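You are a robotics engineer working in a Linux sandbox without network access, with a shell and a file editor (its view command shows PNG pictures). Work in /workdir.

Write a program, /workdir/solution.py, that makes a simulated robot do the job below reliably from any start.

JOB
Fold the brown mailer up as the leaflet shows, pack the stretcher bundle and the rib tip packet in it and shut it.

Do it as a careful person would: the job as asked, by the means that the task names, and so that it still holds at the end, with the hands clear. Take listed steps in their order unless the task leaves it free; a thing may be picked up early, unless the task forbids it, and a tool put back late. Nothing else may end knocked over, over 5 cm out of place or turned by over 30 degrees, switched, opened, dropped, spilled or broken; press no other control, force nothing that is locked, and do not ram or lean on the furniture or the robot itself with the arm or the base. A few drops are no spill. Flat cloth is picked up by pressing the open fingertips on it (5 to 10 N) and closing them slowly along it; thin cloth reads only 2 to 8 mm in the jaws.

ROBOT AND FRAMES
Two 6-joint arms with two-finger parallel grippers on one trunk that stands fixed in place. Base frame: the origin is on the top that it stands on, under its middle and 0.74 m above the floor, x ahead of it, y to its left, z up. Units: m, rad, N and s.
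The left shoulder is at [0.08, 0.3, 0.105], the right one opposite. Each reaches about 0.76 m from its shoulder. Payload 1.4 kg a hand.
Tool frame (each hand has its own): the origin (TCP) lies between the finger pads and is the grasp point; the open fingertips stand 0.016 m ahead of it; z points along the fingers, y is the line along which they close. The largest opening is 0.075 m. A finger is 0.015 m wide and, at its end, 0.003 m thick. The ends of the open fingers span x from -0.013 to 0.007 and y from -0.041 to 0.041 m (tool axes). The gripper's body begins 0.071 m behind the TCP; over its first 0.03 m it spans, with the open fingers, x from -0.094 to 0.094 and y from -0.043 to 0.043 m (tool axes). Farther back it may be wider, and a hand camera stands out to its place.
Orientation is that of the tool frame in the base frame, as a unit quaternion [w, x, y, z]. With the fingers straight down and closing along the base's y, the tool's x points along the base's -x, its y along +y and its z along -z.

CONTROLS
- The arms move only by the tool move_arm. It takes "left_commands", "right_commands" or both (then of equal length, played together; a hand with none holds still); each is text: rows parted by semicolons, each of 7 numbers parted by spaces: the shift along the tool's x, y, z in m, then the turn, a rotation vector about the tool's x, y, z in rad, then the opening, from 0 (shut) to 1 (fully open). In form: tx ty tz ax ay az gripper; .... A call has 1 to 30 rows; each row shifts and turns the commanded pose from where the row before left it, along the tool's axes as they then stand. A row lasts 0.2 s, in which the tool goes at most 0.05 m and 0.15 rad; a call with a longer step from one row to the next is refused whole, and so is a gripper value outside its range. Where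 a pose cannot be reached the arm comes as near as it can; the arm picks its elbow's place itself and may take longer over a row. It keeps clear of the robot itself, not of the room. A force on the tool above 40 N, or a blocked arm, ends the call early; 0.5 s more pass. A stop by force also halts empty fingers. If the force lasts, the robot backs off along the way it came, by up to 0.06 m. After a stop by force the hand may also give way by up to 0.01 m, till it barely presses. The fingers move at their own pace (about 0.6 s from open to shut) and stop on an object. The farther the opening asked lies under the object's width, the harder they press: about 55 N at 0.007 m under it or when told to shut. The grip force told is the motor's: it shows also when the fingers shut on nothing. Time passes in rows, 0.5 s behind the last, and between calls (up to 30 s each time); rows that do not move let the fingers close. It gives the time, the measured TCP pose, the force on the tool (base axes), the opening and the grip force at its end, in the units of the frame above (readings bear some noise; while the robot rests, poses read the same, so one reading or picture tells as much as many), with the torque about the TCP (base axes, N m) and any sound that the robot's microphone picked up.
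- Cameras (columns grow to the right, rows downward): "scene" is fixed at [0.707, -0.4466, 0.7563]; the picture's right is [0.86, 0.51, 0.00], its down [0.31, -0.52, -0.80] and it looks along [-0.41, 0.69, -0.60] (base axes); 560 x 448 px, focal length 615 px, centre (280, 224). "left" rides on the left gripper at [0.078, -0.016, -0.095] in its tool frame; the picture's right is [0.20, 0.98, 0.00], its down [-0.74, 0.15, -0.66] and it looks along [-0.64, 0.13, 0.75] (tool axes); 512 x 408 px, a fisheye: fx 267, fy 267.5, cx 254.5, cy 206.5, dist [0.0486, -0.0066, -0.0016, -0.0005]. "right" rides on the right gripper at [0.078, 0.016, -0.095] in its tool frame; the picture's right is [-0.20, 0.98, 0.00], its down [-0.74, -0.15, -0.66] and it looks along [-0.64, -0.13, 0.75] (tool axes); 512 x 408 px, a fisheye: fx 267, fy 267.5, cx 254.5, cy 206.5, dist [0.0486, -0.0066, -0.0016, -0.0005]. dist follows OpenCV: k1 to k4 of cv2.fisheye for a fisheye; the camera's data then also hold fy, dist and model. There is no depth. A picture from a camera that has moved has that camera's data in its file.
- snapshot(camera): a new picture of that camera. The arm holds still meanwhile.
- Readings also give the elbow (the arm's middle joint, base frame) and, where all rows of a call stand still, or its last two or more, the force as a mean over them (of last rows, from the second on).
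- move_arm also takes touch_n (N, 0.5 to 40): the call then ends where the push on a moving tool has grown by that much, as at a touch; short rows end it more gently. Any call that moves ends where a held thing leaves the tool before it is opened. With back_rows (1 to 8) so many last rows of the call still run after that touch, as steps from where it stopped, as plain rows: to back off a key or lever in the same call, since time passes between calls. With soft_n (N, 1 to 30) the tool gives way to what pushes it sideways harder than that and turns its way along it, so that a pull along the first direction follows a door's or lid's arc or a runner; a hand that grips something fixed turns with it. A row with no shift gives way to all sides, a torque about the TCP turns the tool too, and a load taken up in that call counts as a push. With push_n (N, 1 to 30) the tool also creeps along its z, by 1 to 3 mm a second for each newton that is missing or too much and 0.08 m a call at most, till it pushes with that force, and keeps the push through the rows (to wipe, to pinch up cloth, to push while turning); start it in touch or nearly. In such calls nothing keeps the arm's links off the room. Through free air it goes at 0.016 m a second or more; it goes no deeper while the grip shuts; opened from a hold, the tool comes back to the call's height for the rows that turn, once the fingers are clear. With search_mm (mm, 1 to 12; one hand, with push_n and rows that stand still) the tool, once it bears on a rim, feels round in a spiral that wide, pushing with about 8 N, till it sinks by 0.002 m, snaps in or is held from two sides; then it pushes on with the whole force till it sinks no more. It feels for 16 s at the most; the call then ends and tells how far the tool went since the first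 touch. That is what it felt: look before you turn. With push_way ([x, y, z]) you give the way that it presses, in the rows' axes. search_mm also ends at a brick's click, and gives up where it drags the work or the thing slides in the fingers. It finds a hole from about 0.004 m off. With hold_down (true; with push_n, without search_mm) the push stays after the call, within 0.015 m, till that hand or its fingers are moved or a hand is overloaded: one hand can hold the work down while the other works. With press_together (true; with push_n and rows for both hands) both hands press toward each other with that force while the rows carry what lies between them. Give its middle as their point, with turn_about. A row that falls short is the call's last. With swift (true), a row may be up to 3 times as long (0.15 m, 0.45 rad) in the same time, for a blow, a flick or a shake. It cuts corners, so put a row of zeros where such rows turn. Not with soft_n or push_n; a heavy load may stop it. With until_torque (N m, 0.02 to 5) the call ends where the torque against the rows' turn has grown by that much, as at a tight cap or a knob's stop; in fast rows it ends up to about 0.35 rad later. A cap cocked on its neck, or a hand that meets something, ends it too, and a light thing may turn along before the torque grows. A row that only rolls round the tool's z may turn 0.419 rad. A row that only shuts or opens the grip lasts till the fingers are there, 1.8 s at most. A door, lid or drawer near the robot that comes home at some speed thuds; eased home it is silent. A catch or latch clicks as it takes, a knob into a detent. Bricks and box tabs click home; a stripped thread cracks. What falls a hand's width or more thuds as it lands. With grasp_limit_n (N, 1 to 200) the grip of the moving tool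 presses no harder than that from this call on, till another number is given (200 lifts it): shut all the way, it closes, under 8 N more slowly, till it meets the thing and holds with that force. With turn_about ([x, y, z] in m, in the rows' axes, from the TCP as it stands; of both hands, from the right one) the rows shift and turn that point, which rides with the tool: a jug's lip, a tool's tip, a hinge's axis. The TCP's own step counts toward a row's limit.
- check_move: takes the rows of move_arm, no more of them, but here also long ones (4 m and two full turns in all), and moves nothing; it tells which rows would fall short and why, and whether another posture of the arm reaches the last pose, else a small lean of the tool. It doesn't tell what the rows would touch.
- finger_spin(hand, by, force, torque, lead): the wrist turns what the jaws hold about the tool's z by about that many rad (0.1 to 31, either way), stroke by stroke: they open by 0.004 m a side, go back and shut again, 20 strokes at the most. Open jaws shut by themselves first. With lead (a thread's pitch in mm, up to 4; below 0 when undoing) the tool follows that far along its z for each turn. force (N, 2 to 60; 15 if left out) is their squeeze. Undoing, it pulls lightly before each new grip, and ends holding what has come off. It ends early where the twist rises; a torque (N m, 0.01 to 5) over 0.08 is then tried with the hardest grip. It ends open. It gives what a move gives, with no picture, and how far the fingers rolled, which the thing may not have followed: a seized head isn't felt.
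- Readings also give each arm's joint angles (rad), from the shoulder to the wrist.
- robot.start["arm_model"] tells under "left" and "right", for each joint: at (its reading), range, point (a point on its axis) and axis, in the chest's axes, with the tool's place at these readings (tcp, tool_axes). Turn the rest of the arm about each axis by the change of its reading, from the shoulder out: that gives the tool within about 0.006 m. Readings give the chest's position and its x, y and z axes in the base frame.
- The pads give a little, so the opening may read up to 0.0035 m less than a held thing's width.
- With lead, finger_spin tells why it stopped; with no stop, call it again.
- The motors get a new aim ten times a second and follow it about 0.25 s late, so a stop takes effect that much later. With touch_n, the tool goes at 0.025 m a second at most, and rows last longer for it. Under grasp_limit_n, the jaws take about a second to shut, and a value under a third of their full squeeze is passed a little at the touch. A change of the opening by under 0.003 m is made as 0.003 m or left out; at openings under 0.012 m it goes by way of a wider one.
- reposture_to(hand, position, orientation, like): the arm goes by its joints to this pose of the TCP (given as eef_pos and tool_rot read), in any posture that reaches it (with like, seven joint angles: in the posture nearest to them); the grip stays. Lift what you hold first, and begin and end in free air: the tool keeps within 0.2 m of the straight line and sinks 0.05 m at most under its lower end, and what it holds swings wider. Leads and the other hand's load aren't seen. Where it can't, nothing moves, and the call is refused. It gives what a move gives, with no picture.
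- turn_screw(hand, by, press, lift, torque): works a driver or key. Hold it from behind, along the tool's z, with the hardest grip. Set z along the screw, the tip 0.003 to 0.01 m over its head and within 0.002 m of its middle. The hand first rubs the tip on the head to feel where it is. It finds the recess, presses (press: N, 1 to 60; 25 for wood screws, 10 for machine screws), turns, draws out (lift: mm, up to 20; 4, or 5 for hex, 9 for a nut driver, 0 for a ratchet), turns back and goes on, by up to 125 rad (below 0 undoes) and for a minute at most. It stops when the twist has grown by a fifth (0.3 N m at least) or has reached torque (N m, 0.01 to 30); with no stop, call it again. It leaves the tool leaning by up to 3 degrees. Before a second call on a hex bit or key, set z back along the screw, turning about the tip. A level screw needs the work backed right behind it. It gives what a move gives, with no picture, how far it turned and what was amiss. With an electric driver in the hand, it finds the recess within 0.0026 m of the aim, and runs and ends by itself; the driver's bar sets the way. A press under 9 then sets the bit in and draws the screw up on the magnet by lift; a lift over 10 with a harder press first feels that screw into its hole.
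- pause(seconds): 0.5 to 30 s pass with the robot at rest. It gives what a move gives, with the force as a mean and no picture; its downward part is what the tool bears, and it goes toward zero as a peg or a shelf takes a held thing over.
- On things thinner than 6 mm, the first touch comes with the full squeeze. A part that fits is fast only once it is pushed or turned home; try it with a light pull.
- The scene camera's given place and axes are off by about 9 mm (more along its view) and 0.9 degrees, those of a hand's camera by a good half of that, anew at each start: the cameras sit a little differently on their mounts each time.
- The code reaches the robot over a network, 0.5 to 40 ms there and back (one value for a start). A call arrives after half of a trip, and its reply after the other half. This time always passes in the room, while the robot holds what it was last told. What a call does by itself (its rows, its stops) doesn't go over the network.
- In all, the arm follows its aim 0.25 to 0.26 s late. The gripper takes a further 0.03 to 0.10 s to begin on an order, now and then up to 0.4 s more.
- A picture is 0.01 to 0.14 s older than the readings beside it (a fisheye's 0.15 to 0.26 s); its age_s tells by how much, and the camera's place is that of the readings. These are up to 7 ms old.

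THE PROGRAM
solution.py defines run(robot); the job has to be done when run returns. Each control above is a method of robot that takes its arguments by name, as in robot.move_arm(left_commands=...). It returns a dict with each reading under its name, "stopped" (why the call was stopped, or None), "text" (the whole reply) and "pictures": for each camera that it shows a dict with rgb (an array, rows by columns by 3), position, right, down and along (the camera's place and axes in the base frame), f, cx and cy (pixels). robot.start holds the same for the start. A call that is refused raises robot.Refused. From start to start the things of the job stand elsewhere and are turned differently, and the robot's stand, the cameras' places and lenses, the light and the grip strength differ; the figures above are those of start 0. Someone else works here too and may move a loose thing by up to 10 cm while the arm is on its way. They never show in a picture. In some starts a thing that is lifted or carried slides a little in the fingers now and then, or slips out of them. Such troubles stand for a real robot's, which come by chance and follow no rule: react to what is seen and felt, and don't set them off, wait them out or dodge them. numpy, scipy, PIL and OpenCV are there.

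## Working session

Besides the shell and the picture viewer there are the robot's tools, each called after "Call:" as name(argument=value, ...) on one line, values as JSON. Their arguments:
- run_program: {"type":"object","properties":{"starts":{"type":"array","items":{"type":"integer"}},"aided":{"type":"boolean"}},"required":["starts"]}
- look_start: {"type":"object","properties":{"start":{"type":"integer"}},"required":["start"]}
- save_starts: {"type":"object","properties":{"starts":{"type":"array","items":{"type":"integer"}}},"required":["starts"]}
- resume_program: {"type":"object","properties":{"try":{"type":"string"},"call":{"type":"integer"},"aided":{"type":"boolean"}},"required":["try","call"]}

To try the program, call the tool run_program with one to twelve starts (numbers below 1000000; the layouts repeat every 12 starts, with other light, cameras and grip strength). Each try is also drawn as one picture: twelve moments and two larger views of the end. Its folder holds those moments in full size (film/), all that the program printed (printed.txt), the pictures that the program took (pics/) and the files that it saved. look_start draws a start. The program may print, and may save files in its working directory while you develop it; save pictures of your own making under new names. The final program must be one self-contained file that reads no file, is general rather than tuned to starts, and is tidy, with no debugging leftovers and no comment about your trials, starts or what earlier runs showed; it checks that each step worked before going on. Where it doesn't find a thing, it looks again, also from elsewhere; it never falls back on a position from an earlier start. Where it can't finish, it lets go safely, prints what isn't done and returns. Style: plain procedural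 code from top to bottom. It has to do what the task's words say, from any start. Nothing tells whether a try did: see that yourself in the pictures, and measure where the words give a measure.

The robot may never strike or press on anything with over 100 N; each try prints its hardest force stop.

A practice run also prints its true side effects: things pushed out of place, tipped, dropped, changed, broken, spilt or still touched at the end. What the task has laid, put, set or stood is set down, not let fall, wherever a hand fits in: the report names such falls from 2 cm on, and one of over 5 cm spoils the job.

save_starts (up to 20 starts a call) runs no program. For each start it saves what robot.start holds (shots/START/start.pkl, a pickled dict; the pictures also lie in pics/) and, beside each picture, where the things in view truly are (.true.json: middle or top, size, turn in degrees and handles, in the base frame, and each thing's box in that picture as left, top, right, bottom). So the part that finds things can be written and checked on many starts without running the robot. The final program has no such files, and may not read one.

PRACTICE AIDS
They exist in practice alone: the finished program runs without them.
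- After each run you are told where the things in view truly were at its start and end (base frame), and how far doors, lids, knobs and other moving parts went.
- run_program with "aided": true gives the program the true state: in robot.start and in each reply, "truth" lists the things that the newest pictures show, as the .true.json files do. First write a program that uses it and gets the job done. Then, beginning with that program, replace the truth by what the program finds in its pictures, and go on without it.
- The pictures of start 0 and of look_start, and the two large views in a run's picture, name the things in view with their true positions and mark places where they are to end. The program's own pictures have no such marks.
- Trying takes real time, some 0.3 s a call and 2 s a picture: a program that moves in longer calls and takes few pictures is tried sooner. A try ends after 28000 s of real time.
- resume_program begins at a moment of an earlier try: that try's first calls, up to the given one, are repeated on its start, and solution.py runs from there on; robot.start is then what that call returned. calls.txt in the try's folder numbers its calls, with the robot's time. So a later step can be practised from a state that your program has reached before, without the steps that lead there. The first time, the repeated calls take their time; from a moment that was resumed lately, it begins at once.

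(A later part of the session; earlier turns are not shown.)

```bash
cd /workdir && cat src/30_see*
```

```text
# ---------------------------------------------------------------- seeing

def project(view, points):
    """Pixel places of points in the base frame."""
    cam = view.camera
    x, y, z = np.moveaxis((points - view.p) @ view.R, -1, 0)
    if 'dist' not in cam:
        z = np.maximum(z, 1e-3)
        return np.stack([cam['cx'] + cam['f'] * x / z, cam['cy'] + cam['f'] * y / z], -1)
    r = np.hypot(x, y) + 1e-12
    angle = np.arctan2(r, z)
    bent = angle * np.polyval([*cam['dist'][::-1], 1], np.minimum(angle, 1.45) ** 2) + 10 * (angle > 1.45)
    return np.stack([cam['cx'] + cam['f'] * bent * x / r, cam['cy'] + cam['fy'] * bent * y / r], -1)


def sample(image, pixels):
    if not pixels.size:
        return np.zeros(pixels.shape[:2] + image.shape[2:])
    pixels = pixels.astype(np.float32)
    return cv2.remap(image, pixels[..., 0], pixels[..., 1], cv2.INTER_LINEAR, borderValue=0)


def find_gains(name, camera):
    """The gains that take a camera's tint away, judged by its own grey gripper or else by the whole room."""
    pixels = (camera['rgb'][330:400, 170:340] if name in SIDE else camera['rgb']).reshape(-1, 3) + 1.0
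    return np.float32(V(1.05, 1, 0.91) / np.median(pixels / pixels[:, 1:2], 0))


def view_of(camera, pose=None, gains=1):
    """A picture with its camera's place; without a pose, the one that the robot tells."""
    p, R = pose or (np.array(camera['position']), np.column_stack([camera['right'], camera['down'], camera['along']]))
    arms = np.vstack([fine_balls(h, read_joints(h) + G.offset[h], width(h) / 0.075) for h in SIDE])
    rgb = gains * cv2.GaussianBlur(camera['rgb'].astype(np.float32), (0, 0), 0.7)
    return SimpleNamespace(camera=camera, p=p, R=R, rgb=rgb, glare=243 * gains,
                           wood=G.wood * ('dist' not in camera),
                           arms=arms[np.linalg.norm(arms[:, :3] - p, axis=1) > arms[:, 3] + 0.02])


def look(name):
    camera = G.robot.snapshot(camera=name)['pictures'][name]
    if name == 'scene':
        return view_of(camera, G.scene, G.gains[name])
    (p, R), (shift, turn) = tool(name), G.mount[name]
    return view_of(camera, (p + R @ shift, R @ turn), G.gains[name])


def redness(rgb):
    """Above zero for card, below for the green table."""
    return (rgb[..., 0] - rgb[..., 1]) / (rgb.sum(-1) + 30)


def tan(rgb, glare):
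    """About 0.2 for card, 0 for anything grey and -0.15 for the table."""
    r, g, b = np.moveaxis(rgb, -1, 0)
    r = np.where(r > glare[0], np.maximum(r, 2 * g - b), r)     # in bright light the red is cut off first
    return (2 * r - g - b) / (r + g + b + 30)


def unhidden(view, points):
    """Which points no arm covers."""
    rays, middles = unit(points - view.p), view.arms[:, :3] - view.p
    along = np.clip(rays @ middles.T, 0, np.linalg.norm(points - view.p, axis=1)[:, None] - 0.01)
    return (np.linalg.norm(along[..., None] * rays[:, None] - middles, axis=-1) > view.arms[:, 3]).all(1)


def from_above(view, height=0.0, cell=0.0025):
    """The picture redrawn as a map of a level plane, and each of its cells' places."""
    x, y = np.meshgrid(np.arange(-0.2, 0.65, cell), np.arange(-0.8, 0.85, cell), indexing='ij')
    points = np.stack([x, y, np.full_like(x, height)], -1)
    return sample(view.rgb, project(view, points)), points


FINGER_RIM = np.array([(7, 15, -33), (7, 6.6, -14), (7, 3.7, 1), (7, 2.4, 9), (6, 1.9, 14.5), (5, 1.2, 15.9),
                       (4, 0.3, 15.6), (-4, 0, 15.3), (-9.5, 0, 11), (-13, 0, 6.8), (-21, 0, -3), (-30, 0, -15.5)]) / 1000


def find_mount(h, camera):
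    """Where a hand's camera sits in its tool frame, from the outline of the open fingers."""
    view = view_of(camera)
    p, R = read_pose(h)
    p0, R0 = view.p, view.R = R.T @ (view.p - p), R.T @ view.R
    light = view.rgb.max(2) + 15
    points, ahead, sides = [], [], []
    for s in (-1, 1):
        rim = FINGER_RIM * [1, s, 1] + [0, s * width(h) / 2, 0]
        for a, b in zip(rim[:-1], rim[1:]):
            n = int(np.clip(np.linalg.norm(b - a) / 0.003, 2, 5))
            points += [a + (b - a) * (i + 0.5) / n for i in range(n)]
            ahead += [1e-4 * unit(b - a)] * n
            sides += [[s]] * n
    points = np.array(points)
    out = unit(project(view, points + ahead) - project(view, points))[:, ::-1] * [-1, 1] * sides
    grid = np.arange(-0.012, 0.0121, 0.001)
    shifts = np.stack(np.meshgrid(grid, grid, 1.5 * grid[::3]), -1).reshape(-1, 3) @ R0.T
    pixels = project(view, points - shifts[:, None])
    contrast = np.log((sample(light, pixels + 2 * out) + 1) / (sample(light, pixels - 2 * out) + 1))
    change = np.r_[shifts[np.clip(contrast, -0.1, 0.35).mean(1).argmax()], ZERO]

    def seen(change):
        view.p, view.R = p0 + change[:3], turned(change[3:]) @ R0
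        return project(view, points)

    for span in (4, 3, 2, 2):
        pixels, steps = seen(change), np.arange(-span - 1, span + 1.01, 0.25)
        profile = sample(light, pixels[:, None] + steps[:, None] * out[:, None])
        rise = profile[:, 8:] - profile[:, :-8]
        edge, clear = pixels + steps[4:-4][rise.argmax(1), None] * out, rise.max(1) > 8
        change = least_squares(lambda c: np.r_[softened(((seen(c) - edge) * out).sum(1)[clear], 0.7),
                                               c[:3] / 0.005, c[3:] / 0.003], change, x_scale=0.001).x
    seen(change)
    return view.p, view.R


def softened(errors, scale):
    """Errors whose squares grow only slowly beyond `scale`."""
    return np.sign(errors) * scale * np.sqrt(np.log1p((errors / scale) ** 2))


def find_table_edge(view, y):
    """How far ahead the table's green top ends at a place along its edge, which may run a little askew."""
    rgb, points = from_above(view)
    green = points[cv2.erode(np.uint8((redness(rgb) < -0.04) & (rgb[..., 1] > rgb[..., 2])), np.ones((3, 3))) > 0]
    if len(green) < 1000:
        raise Failed('the table is not in view')
    ends = [green[:, 0] + slope * (y - green[:, 1]) for slope in np.linspace(-0.07, 0.07, 29)]
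    ends = [(np.sum(x > np.sort(x)[-30] - 0.006), np.sort(x)[-30]) for x in ends]
    return max(ends)[1] + 0.0025


def search_blank(view, headings=range(0, 360, 3), near=None):
    """The flat blank's pose, to a few mm, and how well it fits (1 at best)."""
    cell = 0.005
    rgb, points = from_above(view, cell=cell)
    red = redness(rgb)
    score = cv2.copyMakeBorder((red > 0.03).astype(np.float32) - (red < -0.03), 64, 64, 64, 64, cv2.BORDER_CONSTANT)
    best = (-2, None)
    for heading in headings:
        shape = np.zeros((129, 129), np.uint8)
        for panel in PANELS.values():
            corners = (panel.outline @ Rz(rad(heading))[:2, :2].T / cell + 64)[:, ::-1]
            cv2.fillPoly(shape, [np.round(corners * 16).astype(np.int32)], 1, shift=4)
        pattern = 2.0 * shape - cv2.dilate(shape, np.ones((11, 11), np.uint8))
        fits = cv2.matchTemplate(score, pattern.astype(np.float32), cv2.TM_CCORR) / np.abs(pattern).sum()
        if near is not None:
            fits[np.linalg.norm(points - near, axis=-1) > 0.08] = -1
        if fits.max() > best[0]:
            best = fits.max(), (points[np.unravel_index(fits.argmax(), fits.shape)], Rz(rad(heading)))
    return best[1], best[0]


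def rim_in_room(poses, index):
    p, R = (np.array(column)[RIM_PANEL[index]] for column in zip(*poses.values()))
    return np.einsum('nij,nj->ni', R, RIM_POINT[index]) + p, np.einsum('nij,nj->ni', R, RIM_OUT[index]), R[:, :, 2]


def trace_outline(view, poses, span):
    """Where the mailer's outline shows, within `span` pixels of where it is expected.

    Gives the rim points' numbers, their steps to the card's corner, the pixels found and the ways outward."""
    points, out, normal = rim_in_room(poses, slice(None))
    away = unit(np.cross(np.cross(normal, out), points - view.p))
    away *= np.sign((away * out).sum(1))[:, None]
    corner = np.sign((away * normal).sum(1))[:, None] * normal * CARD / 2
    points = points + corner
    free = unhidden(view, points)
    for gap in (0.001, 0.005):
        free &= first_hit(poses, view.p, unit(points + gap * away - view.p))[0] < 0
    index = np.nonzero(free)[0]
    points, away = points[index], away[index]
    pixels = project(view, points)
    along = unit(project(view, points + 0.001 * np.cross(away, unit(points - view.p))) - pixels)
    across = along[:, ::-1] * [-1, 1]
    across *= np.sign(((project(view, points + 0.001 * away) - pixels) * across).sum(1))[:, None]
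    steps = np.arange(-span - 3, span + 3.01, 0.5)
    profile, wood = (sample(image, pixels[:, None] + steps[:, None] * across[:, None]) for image in (view.rgb, view.wood))
    colour, light, shown = tan(profile, view.glare), np.log(profile + 10), profile.sum(-1) > 25
    card = np.median(colour[shown[:, 0], 0]) - 0.1 if shown[:, 0].any() else 1
    drop = np.linalg.norm(light[:, 4:-8] - light[:, 8:-4], axis=-1) * shown[:, 12:]
    drop *= (colour[:, :-12] > card) & (colour[:, 12:] < card - 0.03) & (wood[:, :-12] < 0.5)
    peak = drop.argmax(1)
    good = (drop.max(1) > 0.15) & (peak > 0) & (peak < drop.shape[1] - 1)
    a, b, c = (drop[good, peak[good] + k] for k in (-1, 0, 1))
    offset = steps[6:-6][peak[good]] + 0.5 * np.clip(0.5 * (a - c) / (a - 2 * b + c - 1e-9), -0.5, 0.5)
    return index[good], corner[index[good]], pixels[good] + offset[:, None] * across[good], across[good]


def hangs_on(name, hinge):
    return name is not None and (name == hinge or hangs_on(PANELS[name].parent, hinge))


ON_TABLE = V(0.03, 0.03, 0.001, 0.004, 0.004, 0.2)      # how far a pose may be off: m and rad
NEAR = V(0.005, 0.005, 0.001, 0.004, 0.004, 0.03)
HELD = V(0.004, 0.004, 0.003, 0.015, 0.015, 0.025)
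ANYWHERE = V(0.02, 0.02, 0.02, 0.08, 0.08, 0.08)
JOINT_PLAY = rad(V(0.4, 0.4, 0.4, 0.8, 0.8, 1.5))


def fit_mailer(view, box, folds, doubt=ON_TABLE, loose={}, spans=(16, 10, 6, 4, 3), h=None):
    """Refine the mailer's pose, and the folds named in `loose` (with their doubt in degrees), on its outline.

    With the hand that took the picture, its joints' offsets are refined too."""
    prior = np.diag(9 / np.r_[doubt, JOINT_PLAY, rad(list(loose.values()))] ** 2)
    swings = np.array([[hangs_on(name, hinge) for hinge in loose] for name in PANELS], float)
    change, pivots, axes = np.zeros(len(prior)), np.zeros((6, 3)), np.zeros((6, 3))

    def state():
        return ((box[0] + change[:3], turned(change[3:6]) @ box[1]),
                {**folds, **{name: folds.get(name, 0) + deg(a) for name, a in zip(loose, change[12:])}})

    for span in spans:
        index, corner, edge, across = trace_outline(view, panel_poses(*state()), span)
        for _ in range(3 * (len(index) > 10)):
            poses = panel_poses(*state())
            if h:
                pivots, axes, p, R = links(h, read_joints(h) + G.offset[h] + change[6:12])
                view.p, view.R = p + R @ G.mount[h][0], R @ G.mount[h][1]
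            points = rim_in_room(poses, index)[0] + corner
            pixels = project(view, points)
            slope = np.column_stack([((project(view, points + 1e-5 * e) - pixels) * across).sum(1) / 1e-5 for e in np.eye(3)])
            columns = [slope, np.cross(points - poses['bottom'][0], slope)]
            columns += [np.cross(slope, points - pivot) @ axis for pivot, axis in zip(pivots, axes)]
            for k, name in enumerate(loose):
                p, R = poses[name]
                columns.append(np.cross(points - p - R @ PANELS[name].point, slope) @ R @ PANELS[name].axis * swings[RIM_PANEL[index], k])
            slopes, errors = np.column_stack(columns), ((pixels - edge) * across).sum(1)
            weighed = slopes.T / (1 + (errors / max(0.7, span / 4)) ** 2)
            change -= np.linalg.solve(weighed @ slopes + prior, weighed @ errors + prior @ change)
    if len(index) <= 10:
        return SimpleNamespace(box=box, folds=folds, support=0, traced=1)
    box, folds = state()
    return SimpleNamespace(box=box, folds=folds, support=int((np.abs(errors) < 1.2).sum()), traced=len(errors),
                           offset=change[6:12], spread=np.linalg.inv(weighed @ slopes + prior))


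def outline_of(folds):
    return rim_in_room(panel_poses((ZERO, np.eye(3)), folds), slice(None))[0]


def silhouette(view, box, outline):
    shape = np.zeros(view.rgb.shape[:2], np.uint8)
    pixels = np.int32(np.clip(np.round(project(view, box[0] + outline @ box[1].T)), -3000, 3000))
    for k in range(len(PANELS)):
        cv2.fillPoly(shape, [pixels[RIM_PANEL == k]], 1)
    return shape > 0


def find_wood(view):
    """Where the table's rim, or anything else of the card's colour, shows in a picture: edges there mislead."""
    mailer = cv2.dilate(np.uint8(silhouette(view, G.box, outline_of(G.folds))), np.ones((5, 5)))
    wood = np.float32((tan(view.rgb, view.glare) > 0.09) & (mailer == 0))
    rim = np.array([(find_table_edge(view, y), y, z) for y, z in ((-0.3, -0.015), (0.3, -0.015), (0.3, -0.04), (-0.3, -0.04))])
    return cv2.fillPoly(wood, [np.int32(np.round(project(view, rim)))], 1)


def card_in(view):
    """For each pixel 1 if it has the card's colour, -1 if not, and 0 where glare, an arm or the board may hide it."""
    clear, others = np.uint8((view.rgb < view.glare)[..., :2].any(-1)), np.vstack([view.arms, G.board * [1, 1, 1, 1.5]])
    for ball in others[(others[:, :3] - view.p) @ view.R[:, 2] > 0.02]:
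        size = 1.15 * view.camera['f'] * np.arcsin(ball[3] / np.linalg.norm(ball[:3] - view.p))
        cv2.circle(clear, np.int32(project(view, ball[:3])).tolist(), int(size + 2), 0, -1)
    colour = tan(view.rgb, view.glare)
    card = np.median(np.r_[colour[silhouette(view, G.box, outline_of(G.folds)) & (clear > 0) & (colour > 0.1)], 0.2])
    return np.clip((colour - card + 0.1) / 0.03, -1, 1) * clear


def search_pose(view, card):
    """The pose near the last known one in which the mailer's silhouette covers the most card."""
    outline, best = outline_of(G.folds), G.box
    for step, reach in ((0.03, 4), (0.012, 2), (0.005, 1)):
        shifts = step * np.arange(-reach, reach + 1)
        best = max(((best[0] + V(x, y, 0), Rz(5 * turn) @ best[1]) for x, y, turn in itertools.product(shifts, repeat=3)),
                   key=lambda box: card[silhouette(view, box, outline)].sum())
    return best


def rim_score(view, box, folds, hinge):
    """How many more points on the cut rim of what hangs on a hinge show as an edge than do not."""
    poses = panel_poses(box, folds)
    points, out, normal = rim_in_room(poses, RIM_CUT & np.array([hangs_on(name, hinge) for name in PANELS])[RIM_PANEL])
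    pixels, distance = project(view, points), np.linalg.norm(points - view.p, axis=1)
    across = unit(project(view, points + 0.001 * np.cross(normal, out)) - pixels)[:, ::-1] * [-1, 1]
    profile = sample(view.rgb, pixels[:, None] + np.arange(-2.5, 3)[:, None] * across[:, None])
    shown = unhidden(view, points) & (first_hit(poses, view.p, unit(points - view.p))[1] > distance - 0.006)
    contrast = np.ptp(np.log(profile[shown & (profile.sum(-1).min(1) > 25)] + 10), axis=1).max(-1)
    return np.clip((contrast - 0.15) / 0.05, -1, 1).sum()


def search_folds(view, card, box, folds, names):
    """The folds, with those named set to another angle where the silhouette and the edges call for it."""
    def worth(name, angle):
        tried = {**folds, name: angle}
        return (weight * card[silhouette(view, box, outline_of(tried))].sum() + rim_score(view, box, tried, name)
                - min(26, 0.8 * abs(angle - folds[name])))

    weight = 3e4 * (np.linalg.norm(box[0] - view.p) / view.camera['f']) ** 2
    for name in names:
        folds = {**folds, name: max((folds[name], *range(-15, 100, 4)), key=lambda angle: worth(name, angle))}
    return folds


def levelled(box):
    return box[0] * [1, 1, 0], Rz(rad(heading_of(box[1])))


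def locate(camera, names, tilted):
    """The best fit of the mailer to a new picture, with the named folds open to doubt; None if it is no good."""
    h, view = camera if camera in SIDE else None, look(camera)
    card, place = card_in(view), (view.p, view.R)
    doubt = HELD if tilted else NEAR if h else ON_TABLE
    loose = {name: 8 if name in names else 3 if tilted or G.folds[name] > 5 else 0.7 for name in list(PANELS)[1:]}

    def fit(box, folds):
        view.p, view.R = place
        found = fit_mailer(view, box, folds, doubt, loose, (30, 22, 15, 10, 6, 4, 3)[2 * (not h):], h)
        within = card[silhouette(view, found.box, outline_of(found.folds))]
        found.missing = (within < -0.5).sum() / (1 + np.count_nonzero(within))
        found.good = found.support > max(30, found.traced / 2) and found.missing < 0.25
        view.p, view.R = place
        return found

    def best():
        return max(tries, key=lambda f: f.support * (1 - f.missing) * (1 + f.good) * (1 + 0.1 * (f is tries[0])))

    tries = [fit(G.box, G.folds)]
    if not tilted:
        tries += [fit(tries[0].box, tries[0].folds), fit(search_pose(view, card), G.folds)]
    found = best()
    if names and not h:
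        tries += [fit(f.box, search_folds(view, card, f.box, f.folds, names)) for f in tries[1:]]
        found = fit(best().box, search_folds(view, card, best().box, best().folds, names))
        found = found if found.good else best()
    D.tries = tries  # dbg
    if found.good:
        G.box = found.box if tilted else levelled(found.box)
        G.folds.update({name: found.folds[name] for name in names})
        return found


def observe(*names, tilted=False):
    """Bring the mailer's pose and some folds up to date, if the scene camera sees enough of it."""
    return locate('scene', names, tilted)


def expect(folds):
    """Check that some folds have come to rest near the given angles."""
    G.folds.update(folds)
    observe(*folds)
    for name, angle in folds.items():
        if G.folds[name] < angle - 25:
            raise Failed('the fold of the %s has not held' % name)


def sight(h, *names, tilted=False):
    """Look with a hand that hovers near the mailer, and set right both its own place and the mailer's.

    What it sees far from where it is expected, the scene camera has to decide."""
    box, folds = G.box, dict(G.folds)
    found = locate(h, names, tilted)
    shift, turn = gap_between(box, G.box)
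    if found and shift < 0.025 and turn < 9:
        return set_offset(h, G.offset[h] + found.offset)
    seen, G.box, G.folds = G.box, box, folds
    if not observe(tilted=tilted):
        G.box = seen
    elif gap_between(box, G.box)[0] < 0.03:
        return
    raise Failed('the mailer is not where it should be')
```

```bash
cd /workdir/dev && cat c20.py c4.py c30.py c32.py; cat ../runs/100_start221/log.txt | cut -c1-200 | tail -90
```

```text
import sys
from N import *
import N
for a in sys.argv[1:]:
    run,n=a.split(':'); L=load(run); s=[s for s in L['shots'] if s['n']==int(n)][0]; restore(s)
    G.robot=SimpleNamespace(snapshot=lambda camera:dict(pictures={camera:s['camera']}))
    print(a,'before',((G.box[0]-true_box()[0])*1000).round(),s['obs'])
    f=N._locate(*s['obs'])
    for t in D.tries: print('  ',t.support,t.traced,round(t.missing,2),t.good,((t.box[0]-true_box()[0])*1000).round(),{k:round(v) for k,v in t.folds.items() if k in('lid','tuck','back','front')})
import sys
from N import *
import N
ims=[]
for a in sys.argv[1:]:
    run,n=a.split(':'); L=load(run); s=[s for s in L['shots'] if s['n']==int(n)][0]; restore(s)
    G.robot=SimpleNamespace(snapshot=lambda camera:dict(pictures={camera:s['camera']}))
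    f=N._locate(*s['obs']); h=s['name']
    if h in SIDE and f: G.offset[h]=G.offset[h]+f.offset
    ims.append(overlay(look(h),G.box,f.folds if f else G.folds,1.5))
    if f: print(a,{k:round(v) for k,v in f.folds.items() if k in('lid','tuck','back')},{k:round(v) for k,v in true_folds().items() if k in('lid','tuck','back')})
sheet(ims,2,size=(612,768))
# scene fits of logged runs, redone with the present source: python3 c30.py TAG RUNGLOB...
import sys,os,multiprocessing
from N import *
import N
def wood_of(run,L):
    s=[s for s in L['shots'] if s['name']=='scene' and s['state']['scene'] is None][-1]
    later=[s for s in L['shots'] if s['state']['scene'] is not None][0]
    G.wood=np.zeros((448,560),np.float32)
    v=restore(s); v.p,v.R=later['state']['scene']
    st0=pickle.load(open(sorted(glob.glob('/workdir/runs/%s/s*.pkl'%run),key=lambda f:int(f.split('/s')[-1][:-4]))[0],'rb'))
    G.box=st0['box']
    return find_wood(v) if 'find_wood' in globals() and not os.environ.get('NOWOOD') else G.wood, v
def job(run):
    L=load(run); out=[]
    if not any(s['state']['scene'] is not None for s in L['shots']): return []
    w,_=wood_of(run,L)
    for s in L['shots']:
        if s['name']!='scene' or not s['obs'] or not s['truth']: continue
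        restore(s); G.wood=w
        G.robot=SimpleNamespace(snapshot=lambda camera:dict(pictures={camera:s['camera']}))
        f=N._locate(*s['obs']); c,B=true_box(); F=true_folds()
        out.append((run,s['n'],s['tag'],None if not f else (f.support,f.traced,1000*(G.box[0]-c),deg(turn_of(G.box[1]@B.T))[2],{n:G.folds[n]-F[n] for n in s['obs'][1] if n in F})))
    return out
if __name__=='__main__':
    runs=[r.split('/')[-1] for g in sys.argv[2:] for r in sorted(glob.glob('/workdir/runs/'+g))]
    with multiprocessing.Pool(2) as p: res=sum(p.map(job,runs,1),[])
    pickle.dump(res,open('/tmp/c30_%s.pkl'%sys.argv[1],'wb'))
import sys,pickle,numpy as np
R={t:{(r[0],r[1]):r for r in pickle.load(open('/tmp/c30_%s.pkl'%t,'rb'))} for t in sys.argv[1:]}
keys=[k for k in R[sys.argv[1]] if all(k in R[t] for t in R)]
def bad(r): return r[3] is None or np.abs(r[3][2]).max()>8 or abs(r[3][3])>3 or any(abs(v)>15 for n,v in r[3][4].items() if n!='tuck' or r[2]!='the lid')
for t in R:
    e=np.array([np.linalg.norm(R[t][k][3][2][:2]) for k in keys if R[t][k][3]])
    print(t,len(keys),'none',sum(R[t][k][3] is None for k in keys),'bad',sum(bad(R[t][k]) for k in keys),'pcts',np.percentile(e,[50,90,97,99,100]).round(1))
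def show(r): return 'None' if r[3] is None else '%d/%d %s %.1f %s'%(r[3][0],r[3][1],r[3][2].round().astype(int),r[3][3],{n:round(v) for n,v in r[3][4].items() if abs(v)>10})
for k in keys:
    if len(set(bad(R[t][k]) for t in R))>1 or all(bad(R[t][k]) and R[t][k][3] and np.abs(R[t][k][3][2]).max()>13 for t in R): print(k,R[sys.argv[1]][k][2],' || '.join(show(R[t][k]) for t in R))
reach [0.038 0.101 0.021] [0.026 0.029 0.012]
stretcher bundle left Hold(pitch=20, along=0, gap=0.015) -1 [-0.7  3.6  6. ]
313 down box 228,-10,0 th -16 |Liw=97 | l tip [21 29 22] err [-1  1 20] 1deg w52.0
   319 S 85/93 m0.06 moved 17 err [-11 -41   0] 1.5 
reach [0.035 0.114 0.021] [0.024 0.042 0.012]
stretcher bundle left Hold(pitch=0, along=0, gap=0.015) -1 [-1.9 -0.5  6. ]
324 down box 232,-12,0 th -15 | | l tip [20 42 21] err [-5 -2 19] 1deg w51.7
   330 S 112/147 m0.07 moved 25 err [ -7 -16   0] 3.1 
reach [0.04  0.089 0.021] [0.027 0.017 0.012]
330 == 9 the second good done t=731 box 232,-12,0 th -15 |fw=89? bw=90? Lfe=90 Lbe=90 Low=90 Lwt=82 Liw=97 Rfe=90 Rbe=90? Row=90 Rwt=83 Riw=96
   place [  0. -10.   0.] 0 -10
   332 L 113/150 m0.03 moved 14 err [ 0 -4  0] 1.2  dq [ 0.4  0.1  0.  -0.6 -0.3  0.8]
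333 before pinch box 232,-12,0 th -15 | | l tip [57 42 39] err [ 2 -1  7] 1deg w38.1
   336 S 242/288 m0.06 moved 3 err [2 5 0] -0.3 
   340 S 126/152 m0.06 moved 48 err [-13 -40   0] 3.5 
   342 L 218/275 m0.11 moved 41 err [-2 -1  0] -1.9  dq [ 0.1 -0.  -0.1 -0.1  0.3 -1.9]
   343 S 197/204 m0.05 moved 47 err [0 5 0] -0.5 
Trouble with the tuck flap: the mailer is not where it should be.
343 FAILED box 235,-13,0 th -15 |fw=90 bw=90 Lfe=90 Lbe=90 Low=90 Lwt=82 Liw=97 Rfe=90? Rbe=90? Row=90? Rwt=83 Riw=96? | l tip [-64  82 181] err [0 2 0] 1deg w67.7 | r tip [ 184 -399  118] err [1 1 3]
   349 S 129/149 m0.06 moved 53 err [-14 -46   0] 3.5 
   place [  0. -10.   0.] 0 -10
   351 L 31/53 m0.07 moved 5 err [-10 -44   0] 3.3  dq [ 0.2 -0.4 -0.3 -0.1 -1.6  1.1]
352 before pinch box 235,-13,0 th -15 | | l tip [56 43 38] err [1 0 6] 1deg w37.7
   355 S 262/305 m0.05 moved 33 err [1 3 0] 0.4 
   359 S 104/108 m0.12 moved 0 err [1 2 0] -0.1 
   361 L 111/156 m0.11 moved 5 err [-2 -2  0] 0.2  dq [-0.1 -0.1 -0.2 -0.4 -0.  -0.4]
362 before pinch box 249,17,0 th -16 | | l tip [-54  70 124] err [0 2 0] 1deg w67.0
364 lid held box 247,18,0 th -15 | | l tip [-54  70 121] err [ 0  2 -2] 1deg w2.0
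   366 R 165/197 m0.01 moved 19 err [ 0 16  0] 2.4  dq [ 0.  -0.1 -0.1  0.1  0.1 -1.2]
368 tuck box 252,19,0 th -13 |bw=91 l=2 lt=18 | r tip [-54 -38 204] err [-12  -3   7] 2deg w65.6
369 follow [0. 0. 0.] box 253,19,0 th -12 |lt=24 | r tip [-57 -34 193] err [-18   1  13] 4deg w69.0
   tuck angle 57 r 38
370 follow [ 4.   1.  -4.3] box 255,20,0 th -11 |lt=21 Llw=3 | r tip [-60 -28 179] err [-15   6  14] 5deg w68.7
   tuck angle 75 r 27
371 follow [ 4.8  0.6 -5. ] box 256,20,0 th -11 | | r tip [-63 -27 173] err [-13   8  13] 5deg w69.0
   tuck angle 88 r 23
372 follow [ 4.9  0.2 -5. ] box 256,20,0 th -11 | | r tip [-63 -27 172] err [-12   8  18] 5deg w69.0
   tuck angle 89 r 22
373 follow [ 4.5  0.5 -5.3] box 256,20,0 th -11 | | r tip [-64 -26 169] err [-10   8  20] 5deg w69.0
   tuck angle 95 r 22
374 follow [ 4.   0.9 -5.7] box 256,20,0 th -11 | | r tip [-64 -25 168] err [-8  8 24] 5deg w69.0
   tuck angle 98 r 21
375 follow [ 3.3  1.4 -6. ] box 256,20,0 th -11 |lt=18 | r tip [-65 -25 167] err [-5  9 27] 6deg w69.4
   tuck angle 99 r 21
376 follow [ 2.7  1.9 -6.2] box 256,21,0 th -11 |lt=22 | r tip [-78 -30 140] err [-13   4   4] 4deg w69.4
   tuck angle 169 r 32
Trouble with the tuck flap: the finger did not get round with the tuck flap.
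381 FAILED box 250,18,0 th -15 |fw=90? bw=90? lt=7 Lfe=90? Lbe=90? Low=90 Lwt=82 Liw=97 Rfe=90? Rbe=90 Row=90 Rwt=83 Riw=96 | l tip [-38 406 114] err [ 0 -4 -1] 1deg w34.0 | r tip [ 168 -448  115] err
   384 S 97/107 m0.11 moved 15 err [1 1 0] -0.2 lt+53
   place [  0. -10.   0.] 0 -10
   386 L 133/208 m0.03 moved 1 err [1 0 0] -0.2 lt+53 dq [-0.   0.1  0.1 -0.1 -0.3 -0.4]
387 before pinch box 250,18,0 th -15 | | l tip [56 43 39] err [1 0 7] 1deg w37.1
   390 S 223/259 m0.16 moved 9 err [1 6 0] 0.0 lt+53
   394 S 79/88 m0.10 moved 4 err [-3  7  0] 2.8 lt+53
   396 L 253/362 m0.14 moved 10 err [-4 -3  0] -1.8 lt+53 dq [ 0.1 -0.1 -0.1 -0.3 -0.3 -1.5]
397 before pinch box 240,-9,0 th -15 | | l tip [-52  70 123] err [2 2 0] 1deg w67.7
399 lid held box 239,-9,0 th -15 | | l tip [-53  70 121] err [ 1  2 -3] 1deg w2.0
   401 R 115/149 m0.03 moved 37 err [ 4 34  0] -0.7 lt+53 dq [ 0.  -0.  -0.1 -0.2  0.  -0.4]
   402 S 115/135 m0.05 moved 9 err [0 7 0] -0.5 lt+53
404 tuck box 243,-9,0 th -13 |l=3 lt=35 | r tip [-47 -38 201] err [-5 -3  4] 1deg w65.3
405 follow [0. 0. 0.] box 243,-9,0 th -13 |lt=56 | r tip [-45 -33 187] err [-7  2  7] 2deg w70.0
   tuck angle 71 r 47
406 follow [ 1.7  0.3 -2.2] box 243,-9,0 th -13 |lt=87 | r tip [-44 -32 171] err [1 3 6] 1deg w70.0
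   tuck angle 91 r 45
407 follow [ 1.8  0.7 -3.7] box 243,-9,0 th -13 |lt=108 | r tip [-47 -31 161] err [1 3 2] 1deg w70.4
   tuck angle 104 r 43
408 follow [ 1.5  0.3 -3.7] box 240,-10,0 th -15 |lt=118 | r tip [-43 -38 149] err [ 7 -3 -5] 2deg w70.7
   tuck angle 115 r 53
   414 S 121/133 m0.12 moved 5 err [-5  8  0] 4.7 
414 == 10 the tuck flap done t=890 box 239,-10,0 th -15 |fw=90 bw=90? lt=59? Lfe=90? Lbe=90? Low=90 Lwt=82 Liw=97 Rfe=90 Rbe=90? Row=90 Rwt=83 Riw=96
   place [0. 0. 0.] 0 0
   416 R 200/266 m0.05 moved 4 err [-2  6  0] 2.7  dq [ 0.3 -0.1 -0.1 -0.  -0.8 -1.1]
417 before pinch box 239,-10,0 th -15 | | r tip [ 57 -41  37] err [2 2 5] 1deg w37.4
   420 S 114/137 m0.09 moved 54 err [-23 -46   0] 9.3 
   422 L 151/177 m0.02 moved 4 err [-19 -45   0] 1.6  dq [-0.1 -0.  -0.   0.2 -0.4  1.1]
423 behind box 247,-8,0 th -20 | | l tip [-98 126 110] err [-2  2 -4] 1deg w40.1
424 wing box 260,-14,0 th -27 |fw=91 l=11 lt=46 Llw=7 | l tip [-58  69 114] err [-15  -2   0] 4deg w49.6
425 flat box 260,-14,0 th -27 |l=7 Llw=9 | l tip [-49  51 113] err [-1  2 -1] 2deg w0.0
Trouble with the left wing: the fingers have missed the wing.
step[0]; attempt(*step); save('%d %s'%(k,step[0]))
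                   ~~~~~~~^^^^^^^
  File "solution.py", line 2064, in attempt
    print('Trouble with %s: %s.' % (what, trouble))
    ~~~~~^^^^^^^^^^^^^^^^^^^^^^^^^^^^^^^^^^^^^^^^^^
  File "solution.py", line 2136, in print
    if G.reply['time_s']>limit or len(troubles)>getattr(D,'patience',4): raise RuntimeError('enough')
                                                                         ^^^^^^^^^^^^^^^^^^^^^^^^^^^^
RuntimeError: enough

427 FAILED box 260,-13,0 th -27 |fw=91 bw=91 lt=47 Lfe=90 Lbe=90? Low=90 Lwt=82 Liw=97 Llw=4? Rfe=90? Rbe=90? Row=90 Rwt=83 Riw=96 | l tip [-80 491 115] err [ 1 -3  0] 1deg w66.0 | r tip [60  7 36] er
```

```bash
cd /workdir && cat src/80_lid.py src/85_steps.py src/90_run.py
```

```text
# ---------------------------------------------------------------- the lid

def on_lid(h, grip=None, press=0.0):
    """The aim that pinches the upright lid across its flat wing, whose rim has to stay clear of the fingers' sliders."""
    return on_box(h, (-54, -68, 124), pointing(90, 42, 180), grip, -press * Z, tip=TIP)


def by_front_finger(h, point, opening, R, push=ZERO):
    """The aim that puts the fingertip nearer to the front wall at a point (mm)."""
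    return on_box(h, point, R, opening / 75, push, tip=TIP + np.sign(R[0, 1]) * opening / 2000 * Y)


def tuck_way(h):
    """One finger pushes the tuck flap over; not far, since its spring is to hold the lid shut.

    The lid gives way to the push, so the finger goes ahead by a lead (mm)."""
    aims = []
    for angle, opening, lead in ((-30, 45, 0), (0, 45, 1), (25, 55, 8), (50, 66, 13), (75, 70, 10), (96, 70, 3),
                                 *((angle, 70, 0) for angle in range(104, 145, 8))):
        out, ahead = V(sind(angle), 0, cosd(angle)), V(cosd(angle), 0, -sind(angle))
        push = np.interp(angle, (0, 25, 75), (0, 5, 4)) * ahead
        aims.append(by_front_finger(h, V(lead - 54, -35, 169.5) + 42 * out, opening, pointing(90, 52, 0), push))
    return aims


def tuck_angle(h, p, R):
    """How far the front fingertip of a tool pose has pushed the tuck flap over, with the lid upright."""
    c, B = G.box
    x, _, z = B.T @ (p + R @ (TIP + np.sign(B[:, 0] @ R[:, 1]) * width(h) / 2 * Y) - c) - V(-0.054, 0, 0.1695)
    print('   tuck angle %.0f r %.0f' % (deg(np.arctan2(x, z)) + 3, 1000 * np.hypot(x, z)))  # dbg
    return deg(np.arctan2(x, z)) + 3 if np.hypot(x, z) > 0.033 else 0


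def wing_way(h):
    """The same for a wing, which is then pinched flat against the lid."""
    aims = []
    for angle, opening, lead in ((-28, 40, 0), (0, 40, 2), (25, 50, 10), (50, 60, 14), (75, 66, 13), (100, 62, 6),
                                 (120, 50, 0), (140, 35, 0), (160, 19, 0), (175, 0, 0)):
        out, ahead = V(sind(angle), -cosd(angle), 0), V(cosd(angle), sind(angle), 0)
        push = 12 * spring(max(angle, 0)) * ahead * [angle < 130, 1, 1]
        aims.append(by_front_finger(h, V(lead - 54, -89.4, 114) + 41 * out - 3 * ahead, opening, pointing(90, 42, 180), push))
    return aims


def lid_point(lid, y, reach):
    """A point on the lid's outside, `reach` mm from its hinge."""
    return V(-54, y, 64.5) + Ry(rad(lid)) @ V(-1.5, 0, reach)


def astride(h, lid, opening, tilt, push):
    """The aim with the rear fingertip on the lid's outside and the other one beyond the tuck flap's crease."""
    R = Ry(rad(tilt)) @ pointing(90, 47, 0)
    return on_box(h, lid_point(lid, -15, 63), R, opening / 75, -push * Z, tip=TIP - np.sign(R[0, 1]) * opening / 2000 * Y)


def lid_place(h, heading, y=0.0):
    return placed(h, min(0.27, G.edge - 0.055), y, heading)


def fold_tuck(h):
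    g = OTHER[h]
    work = [(g, holding(g)), (g, on_lid(g)), (g, backed(on_lid(g), 0.085)), *((h, aim) for aim in tuck_way(h)[::4])]
    set_down_at(g, find_place(lid_place(h, -15), work))
    take(g, lambda: on_lid(g, 0.9), distance=0.085)
    G.holder = g
    go(g, on_lid(g, press=8))
    st('lid held', g)
    swing(h, shifted(tuck_way(h)[0], 0.055 * Z))
    sight(h)
    way = tuck_way(h)
    go(h, way[0], step=0.02)
    go(h, *way[1:4], step=0.01)
    st('tuck', h)
    folded = follow(h, way[4:], lambda p, R: tuck_angle(h, p, R) > 112)
    go(h, *(aim._replace(force=ZERO) for aim in (way[6], way[4], way[3], way[2], backed(way[2], 0.02))), step=0.015)
    G.folds['tuck'] = 60
    park(h)
    leave(g, 0.085)
    if not folded:
        raise Failed('the finger did not get round with the tuck flap')
    expect({'tuck': 60})


def fold_wing(h):
    g = OTHER[h]
    work = [(g, holding(g)), (h, beside(h, wing_way(h)[0], 45, 5)), *((h, aim) for aim in wing_way(h)[::3])]
    hold_at(g, find_place(lid_place(h, 20), work))
    swing(h, beside(h, wing_way(h)[0], 45, 5))
    sight(h)
    way = wing_way(h)
    go(h, way[0], step=0.02)
    st('behind', h)
    go(h, *way[1:7], step=0.01)
    st('wing', h)
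    go(h, *way[7:], step=0.006)
    st('flat', h)
    pinched = width(h)
    go(h, *(aim._replace(force=aim.force / 4) for aim in way[-2:3:-1]), beside(h, way[4]._replace(force=ZERO), 45, 5), step=0.015)
    G.folds[h + ' wing'] = 89
    park(h)
    if not 0.005 < pinched < 0.012:
        raise Failed('the fingers have missed the wing')
    expect({h + ' wing': 89})


def on_tuck(h, lid, tuck, opening, radius=43, lead=0):
    """The aim with one fingertip on the tuck flap and the other one behind the lid; with a lead it pushes the lid too."""
    L, R = Ry(rad(lid)), Ry(rad(lid + tuck))
    point = lid_point(lid, -15, 105) + (1.5 + lead) * L @ X + R @ V(-2, 0, radius)
    push = np.interp(tuck, (65, 110), (0, 3)) * R @ X + (lead > 0) * L @ V(1 + spring(lid) / 0.063, 0, -1.5)
    return by_front_finger(h, point, opening, Ry(rad(lid - 31)) @ pointing(90, 47, 0), push)


def lowering(h, lids, deepest=115):
    """The tuck flap goes ever deeper between the fingers as the lid comes down, which keeps the mailer on the table."""
    return [on_tuck(h, lid, np.interp(lid, (5, 52), (92, deepest)), 52 if lid < 40 else 49, lead=6) for lid in lids]


def lid_angle(h, p, R):
    """How far round the lid's hinge the rear fingertip of a tool pose is."""
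    c, B = G.box
    x, _, z = B.T @ (p + R @ (TIP - np.sign(B[:, 0] @ R[:, 1]) * width(h) / 2 * Y) - c) - V(-0.054, 0, 0.0645)
    print('   lid angle %.0f r %.0f' % (deg(np.arctan2(x, z)) + 1.5, 1000 * np.hypot(x, z)))  # dbg
    return deg(np.arctan2(x, z)) + 1.5


def allow_for_sliding(lid):
    """Look whether the mailer has slid under the hand on its lid; as that hides much of it, only a clear shift counts."""
    box = G.box
    G.folds.update(lid=lid, tuck=110)
    if not observe('lid', 'tuck') or not 0.01 < gap_between(box, G.box)[0] < 0.05:
        G.box = box


def lower_lid(h):
    """Take lid and tuck flap between the fingertips, bend the flap in and bring its end down behind the front wall."""
    def is_in(p, R):
        return lid_angle(h, p, R) > 67

    swing(h, shifted(on_tuck(h, G.folds['lid'], 50, 60, 47), 0.03 * Z))
    sight(h, 'tuck')
    lids = np.linspace(G.folds['lid'], np.clip(G.folds['lid'], 4, 34), 4)
    go(h, *(on_tuck(h, *step) for step in zip(lids, (50, 65, 80, 92), (60, 60, 60, 56), (47, 47, 46, 44))), step=0.008)
    st('arc', h)
    follow(h, lowering(h, np.arange(lids[-1] + 4, 45, 6)))
    allow_for_sliding(42)
    for deepest in (115, 123, 130):
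        if follow(h, lowering(h, (46, 52, 58, 62, 65, 65), deepest), is_in):
            return
        allow_for_sliding(62)
        if is_in(*tool(h)):
            return
    raise Failed('the lid did not come down')


def shut_lid(h):
    g = OTHER[h]
    if G.folds['lid'] < 25:         # farther down, the lid keeps the other hand from the front wall
        work = [(g, holding(g)), (h, on_tuck(h, 0, 50, 60)), (h, *lowering(h, [65])), (h, astride(h, 91, 70, 0, 0))]
        set_down_at(g, find_place(lid_place(h, -2, 0.035), work))
    if G.folds['lid'] < 65:
        lower_lid(h)
        way = [astride(h, 70, 49, 29, 5), astride(h, 72, 50, 20, 6)]
    else:
        swing(h, shifted(astride(h, 60, 70, 0, 0), 0.03 * Z))
        way = []
    way += [astride(h, *step) for step in ((74, 58, 10, 6), (78, 66, 0, 7), (85, 70, 0, 8), (91, 70, 0, 10), (91, 70, 0, 14), (91, 70, 0, 18))]
    follow(h, way, lambda p, R: lid_angle(h, p, R) > 99)
    go(h, *(astride(h, lid, 70, 0, 0) for lid in (88, 70, 45)), shifted(astride(h, 45, 70, 0, 0), 0.08 * Z), step=0.012)
    G.folds.update(lid=20, tuck=60)         # the way home has to pass a lid that sprang open, too
    park(h)
    G.reply = G.robot.pause(seconds=3)
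    G.folds.update(lid=90, tuck=90)
    find_mailer('lid')
    if G.folds['lid'] < 74:
        G.folds['tuck'] = 60
        raise Failed('the lid does not stay shut')


# ---------------------------------------------------------------- the job

def let_go():
    """Put back what is carried, release the mailer and park both hands."""
    for h in sorted(SIDE, key=lambda h: h == G.holder):
        try:
            G.aim[h] = Aim(*tool(h))
            if G.carried and G.carried[0] == h and is_held(*G.carried[:2]):
                swing(h, shifted(G.carried[2], 0.085 * Z), 0.09)
                go(h, G.carried[2], step=0.015)
                set_grip(h, (width(h) + 0.02) / 0.075)
            if np.linalg.norm(G.aim[h].p - parked(h).p) > 0.03:
                leave(h)
            anchor(h, parked(h))
        except (Failed, G.robot.Refused) as trouble:
            print('The %s hand could not draw back: %s' % (h, trouble))
    G.holder = G.carried = None


def find_mailer(*names):
    """Find the mailer and some of its folds with the scene camera, or else with the hands' cameras."""
    found = observe(*names)
    for (x, heading), h in itertools.product(((0.3, 100), (0.38, 120)), SIDE):
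        if not found:
            swing(h, shifted(Aim(*for_hand(h, V(x, -0.3, 0.14), downward(heading, 25)), 1.0), G.box[0] * Y))
            found = locate(h, names, False)
            park(h)
    if not found:
        raise Failed('the mailer is nowhere to be seen')


def steps():
    """The steps in the leaflet's order: what each is for, its function and argument, and the folds that it moves."""
    h, g = G.first, OTHER[G.first]
    found = [('the front wall', fold_front, (), ['front']), ('the back wall', fold_back, (), ['back'])]
    for k in (h, g):
        found += [('the %s ears' % k, fold_ears, [k], ['back', k + ' front ear', k + ' back ear']),
                  ('the %s flap' % k, lift_flap, [k], [k + ' front ear', k + ' back ear', k + ' outer']),
                  ('the %s side wall' % k, lock_side, [k], ['back', k + ' outer', k + ' top', k + ' inner'])]
    found += [('the %s good' % which, pack_good, (), []) for which in ('first', 'second')]
    found += [('the tuck flap', fold_tuck, [h], ['tuck'])]
    found += [('the %s wing' % k, fold_wing, [k], [k + ' wing']) for k in (g, h)]
    return found + [('the lid', shut_lid, [h], ['lid', 'tuck'])]


def attempt(what, step, arguments, names):
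    for left in range(3, -1, -1):
        try:
            return step(*arguments)
        except (Failed, G.robot.Refused) as trouble:
            print('Trouble with %s: %s.' % (what, trouble))
            st('FAILED', *SIDE)
            if not left:
                raise
        let_go()
        find_mailer(*names)


def run(robot):
    undone = ['the mailer']
    try:
        wake(robot)
        calibrate()
        find_goods()
        undone = [step[0] for step in steps()]
        for step in steps():
            attempt(*step)
            undone.pop(0)
        print('The mailer is folded, packed and shut.')
    except Exception as trouble:
        print('Stopped, since %s. Not done: %s.' % (trouble, ', '.join(undone)))
        let_go()
```

```bash
cd /workdir/dev && python3 c20.py 100_start221:319 100_start221:330 100_start221:340 100_start221:349 100_start221:351 100_start221:366 100_start221:401 100_start221:420 100_start221:422; python3 c4.py 100_start221:340 100_start221:349 100_start221:366 100_start221:420
```

```text
100_start221:319 before [-12. -24.  -0.] ('scene', (), False)
   85 93 0.06 True [-11. -41.   0.] {'front': 88, 'back': 88, 'lid': 0, 'tuck': 0}
   84 90 0.06 True [-12. -42.   0.] {'front': 88, 'back': 89, 'lid': 0, 'tuck': 0}
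   83 94 0.06 True [-12. -43.   0.] {'front': 88, 'back': 88, 'lid': 0, 'tuck': 0}
100_start221:330 before [-15. -39.   0.] ('scene', (), False)
   72 89 0.06 True [ -6. -23.  -0.] {'front': 88, 'back': 88, 'lid': 0, 'tuck': 0}
   69 90 0.06 True [ -6. -22.  -0.] {'front': 89, 'back': 89, 'lid': 0, 'tuck': 0}
   112 147 0.07 True [ -7. -16.  -0.] {'front': 88, 'back': 86, 'lid': 0, 'tuck': 0}
100_start221:340 before [ 2.  5. -0.] ('scene', (), False)
   69 80 0.08 True [-0.  6. -0.] {'front': 89, 'back': 88, 'lid': 0, 'tuck': 0}
   73 83 0.08 True [-0.  5. -0.] {'front': 90, 'back': 88, 'lid': 0, 'tuck': 0}
   126 152 0.06 True [-13. -40.   0.] {'front': 88, 'back': 86, 'lid': 0, 'tuck': 0}
100_start221:349 before [ 0.  5. -0.] ('scene', ('tuck',), False)
   86 88 0.09 True [ 1.  5. -0.] {'front': 88, 'back': 88, 'lid': 0, 'tuck': 0}
   88 91 0.08 True [ 1.  6. -0.] {'front': 89, 'back': 89, 'lid': 0, 'tuck': 0}
   128 152 0.06 True [-14. -43.   0.] {'front': 88, 'back': 86, 'lid': 0, 'tuck': 0}
   87 92 0.08 True [ 1.  5. -0.] {'front': 89, 'back': 89, 'lid': 0, 'tuck': 0}
   130 148 0.06 True [-15. -46.   0.] {'front': 88, 'back': 86, 'lid': 0, 'tuck': 1}
100_start221:351 before [-14. -46.   0.] ('left', (), False)
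   31 53 0.07 True [-10. -44.  -0.] {'front': 87, 'back': 88, 'lid': 0, 'tuck': 1}
   28 56 0.07 False [ -8. -41.  -1.] {'front': 88, 'back': 89, 'lid': 0, 'tuck': 1}
   30 66 0.07 False [11. 30.  0.] {'front': 89, 'back': 87, 'lid': 0, 'tuck': 1}
100_start221:366 before [ 0. -3. -0.] ('right', (), False)
   148 187 0.02 True [-2.  1. -0.] {'front': 91, 'back': 89, 'lid': 0, 'tuck': 1}
   160 194 0.02 True [-4.  5. -0.] {'front': 92, 'back': 90, 'lid': 0, 'tuck': 1}
   165 197 0.01 True [-0. 16. -0.] {'front': 90, 'back': 90, 'lid': 0, 'tuck': 1}
100_start221:401 before [-3. -2. -0.] ('right', (), False)
   103 127 0.1 True [-4.  1.  0.] {'front': 89, 'back': 87, 'lid': 0, 'tuck': 60}
   109 131 0.09 True [-5.  4.  0.] {'front': 89, 'back': 87, 'lid': 0, 'tuck': 59}
   115 149 0.03 True [ 4. 34. -0.] {'front': 87, 'back': 88, 'lid': 0, 'tuck': 60}
100_start221:420 before [-12.   8.   0.] ('scene', (), False)
   75 84 0.13 True [-4.  8. -0.] {'front': 88, 'back': 88, 'lid': 0, 'tuck': 60}
   79 85 0.13 True [ 1.  5. -0.] {'front': 88, 'back': 89, 'lid': 0, 'tuck': 60}
   114 137 0.09 True [-23. -46.   0.] {'front': 88, 'back': 87, 'lid': 0, 'tuck': 60}
100_start221:422 before [-23. -46.   0.] ('left', (), False)
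   132 178 0.03 True [-20. -44.  -0.] {'front': 89, 'back': 82, 'lid': 0, 'tuck': 60}
   151 177 0.02 True [-19. -45.  -0.] {'front': 91, 'back': 80, 'lid': 0, 'tuck': 60}
   68 137 0.1 False [ 3. 19. -0.] {'front': 92, 'back': 86, 'lid': 0, 'tuck': 60}
100_start221:340 {'back': 86, 'lid': 0, 'tuck': 0} {'back': 90, 'lid': 0, 'tuck': -1}
100_start221:349 {'back': 86, 'lid': 0, 'tuck': 1} {'back': 90, 'lid': 0, 'tuck': -1}
100_start221:366 {'back': 90, 'lid': 0, 'tuck': 1} {'back': 90, 'lid': 0, 'tuck': -1}
100_start221:420 {'back': 87, 'lid': 0, 'tuck': 60} {'back': 90, 'lid': 1, 'tuck': 59}
```

View /workdir/dev/pics/m.png

```text
The path /workdir/dev/pics/m.png does not exist. Please provide a valid path.
```

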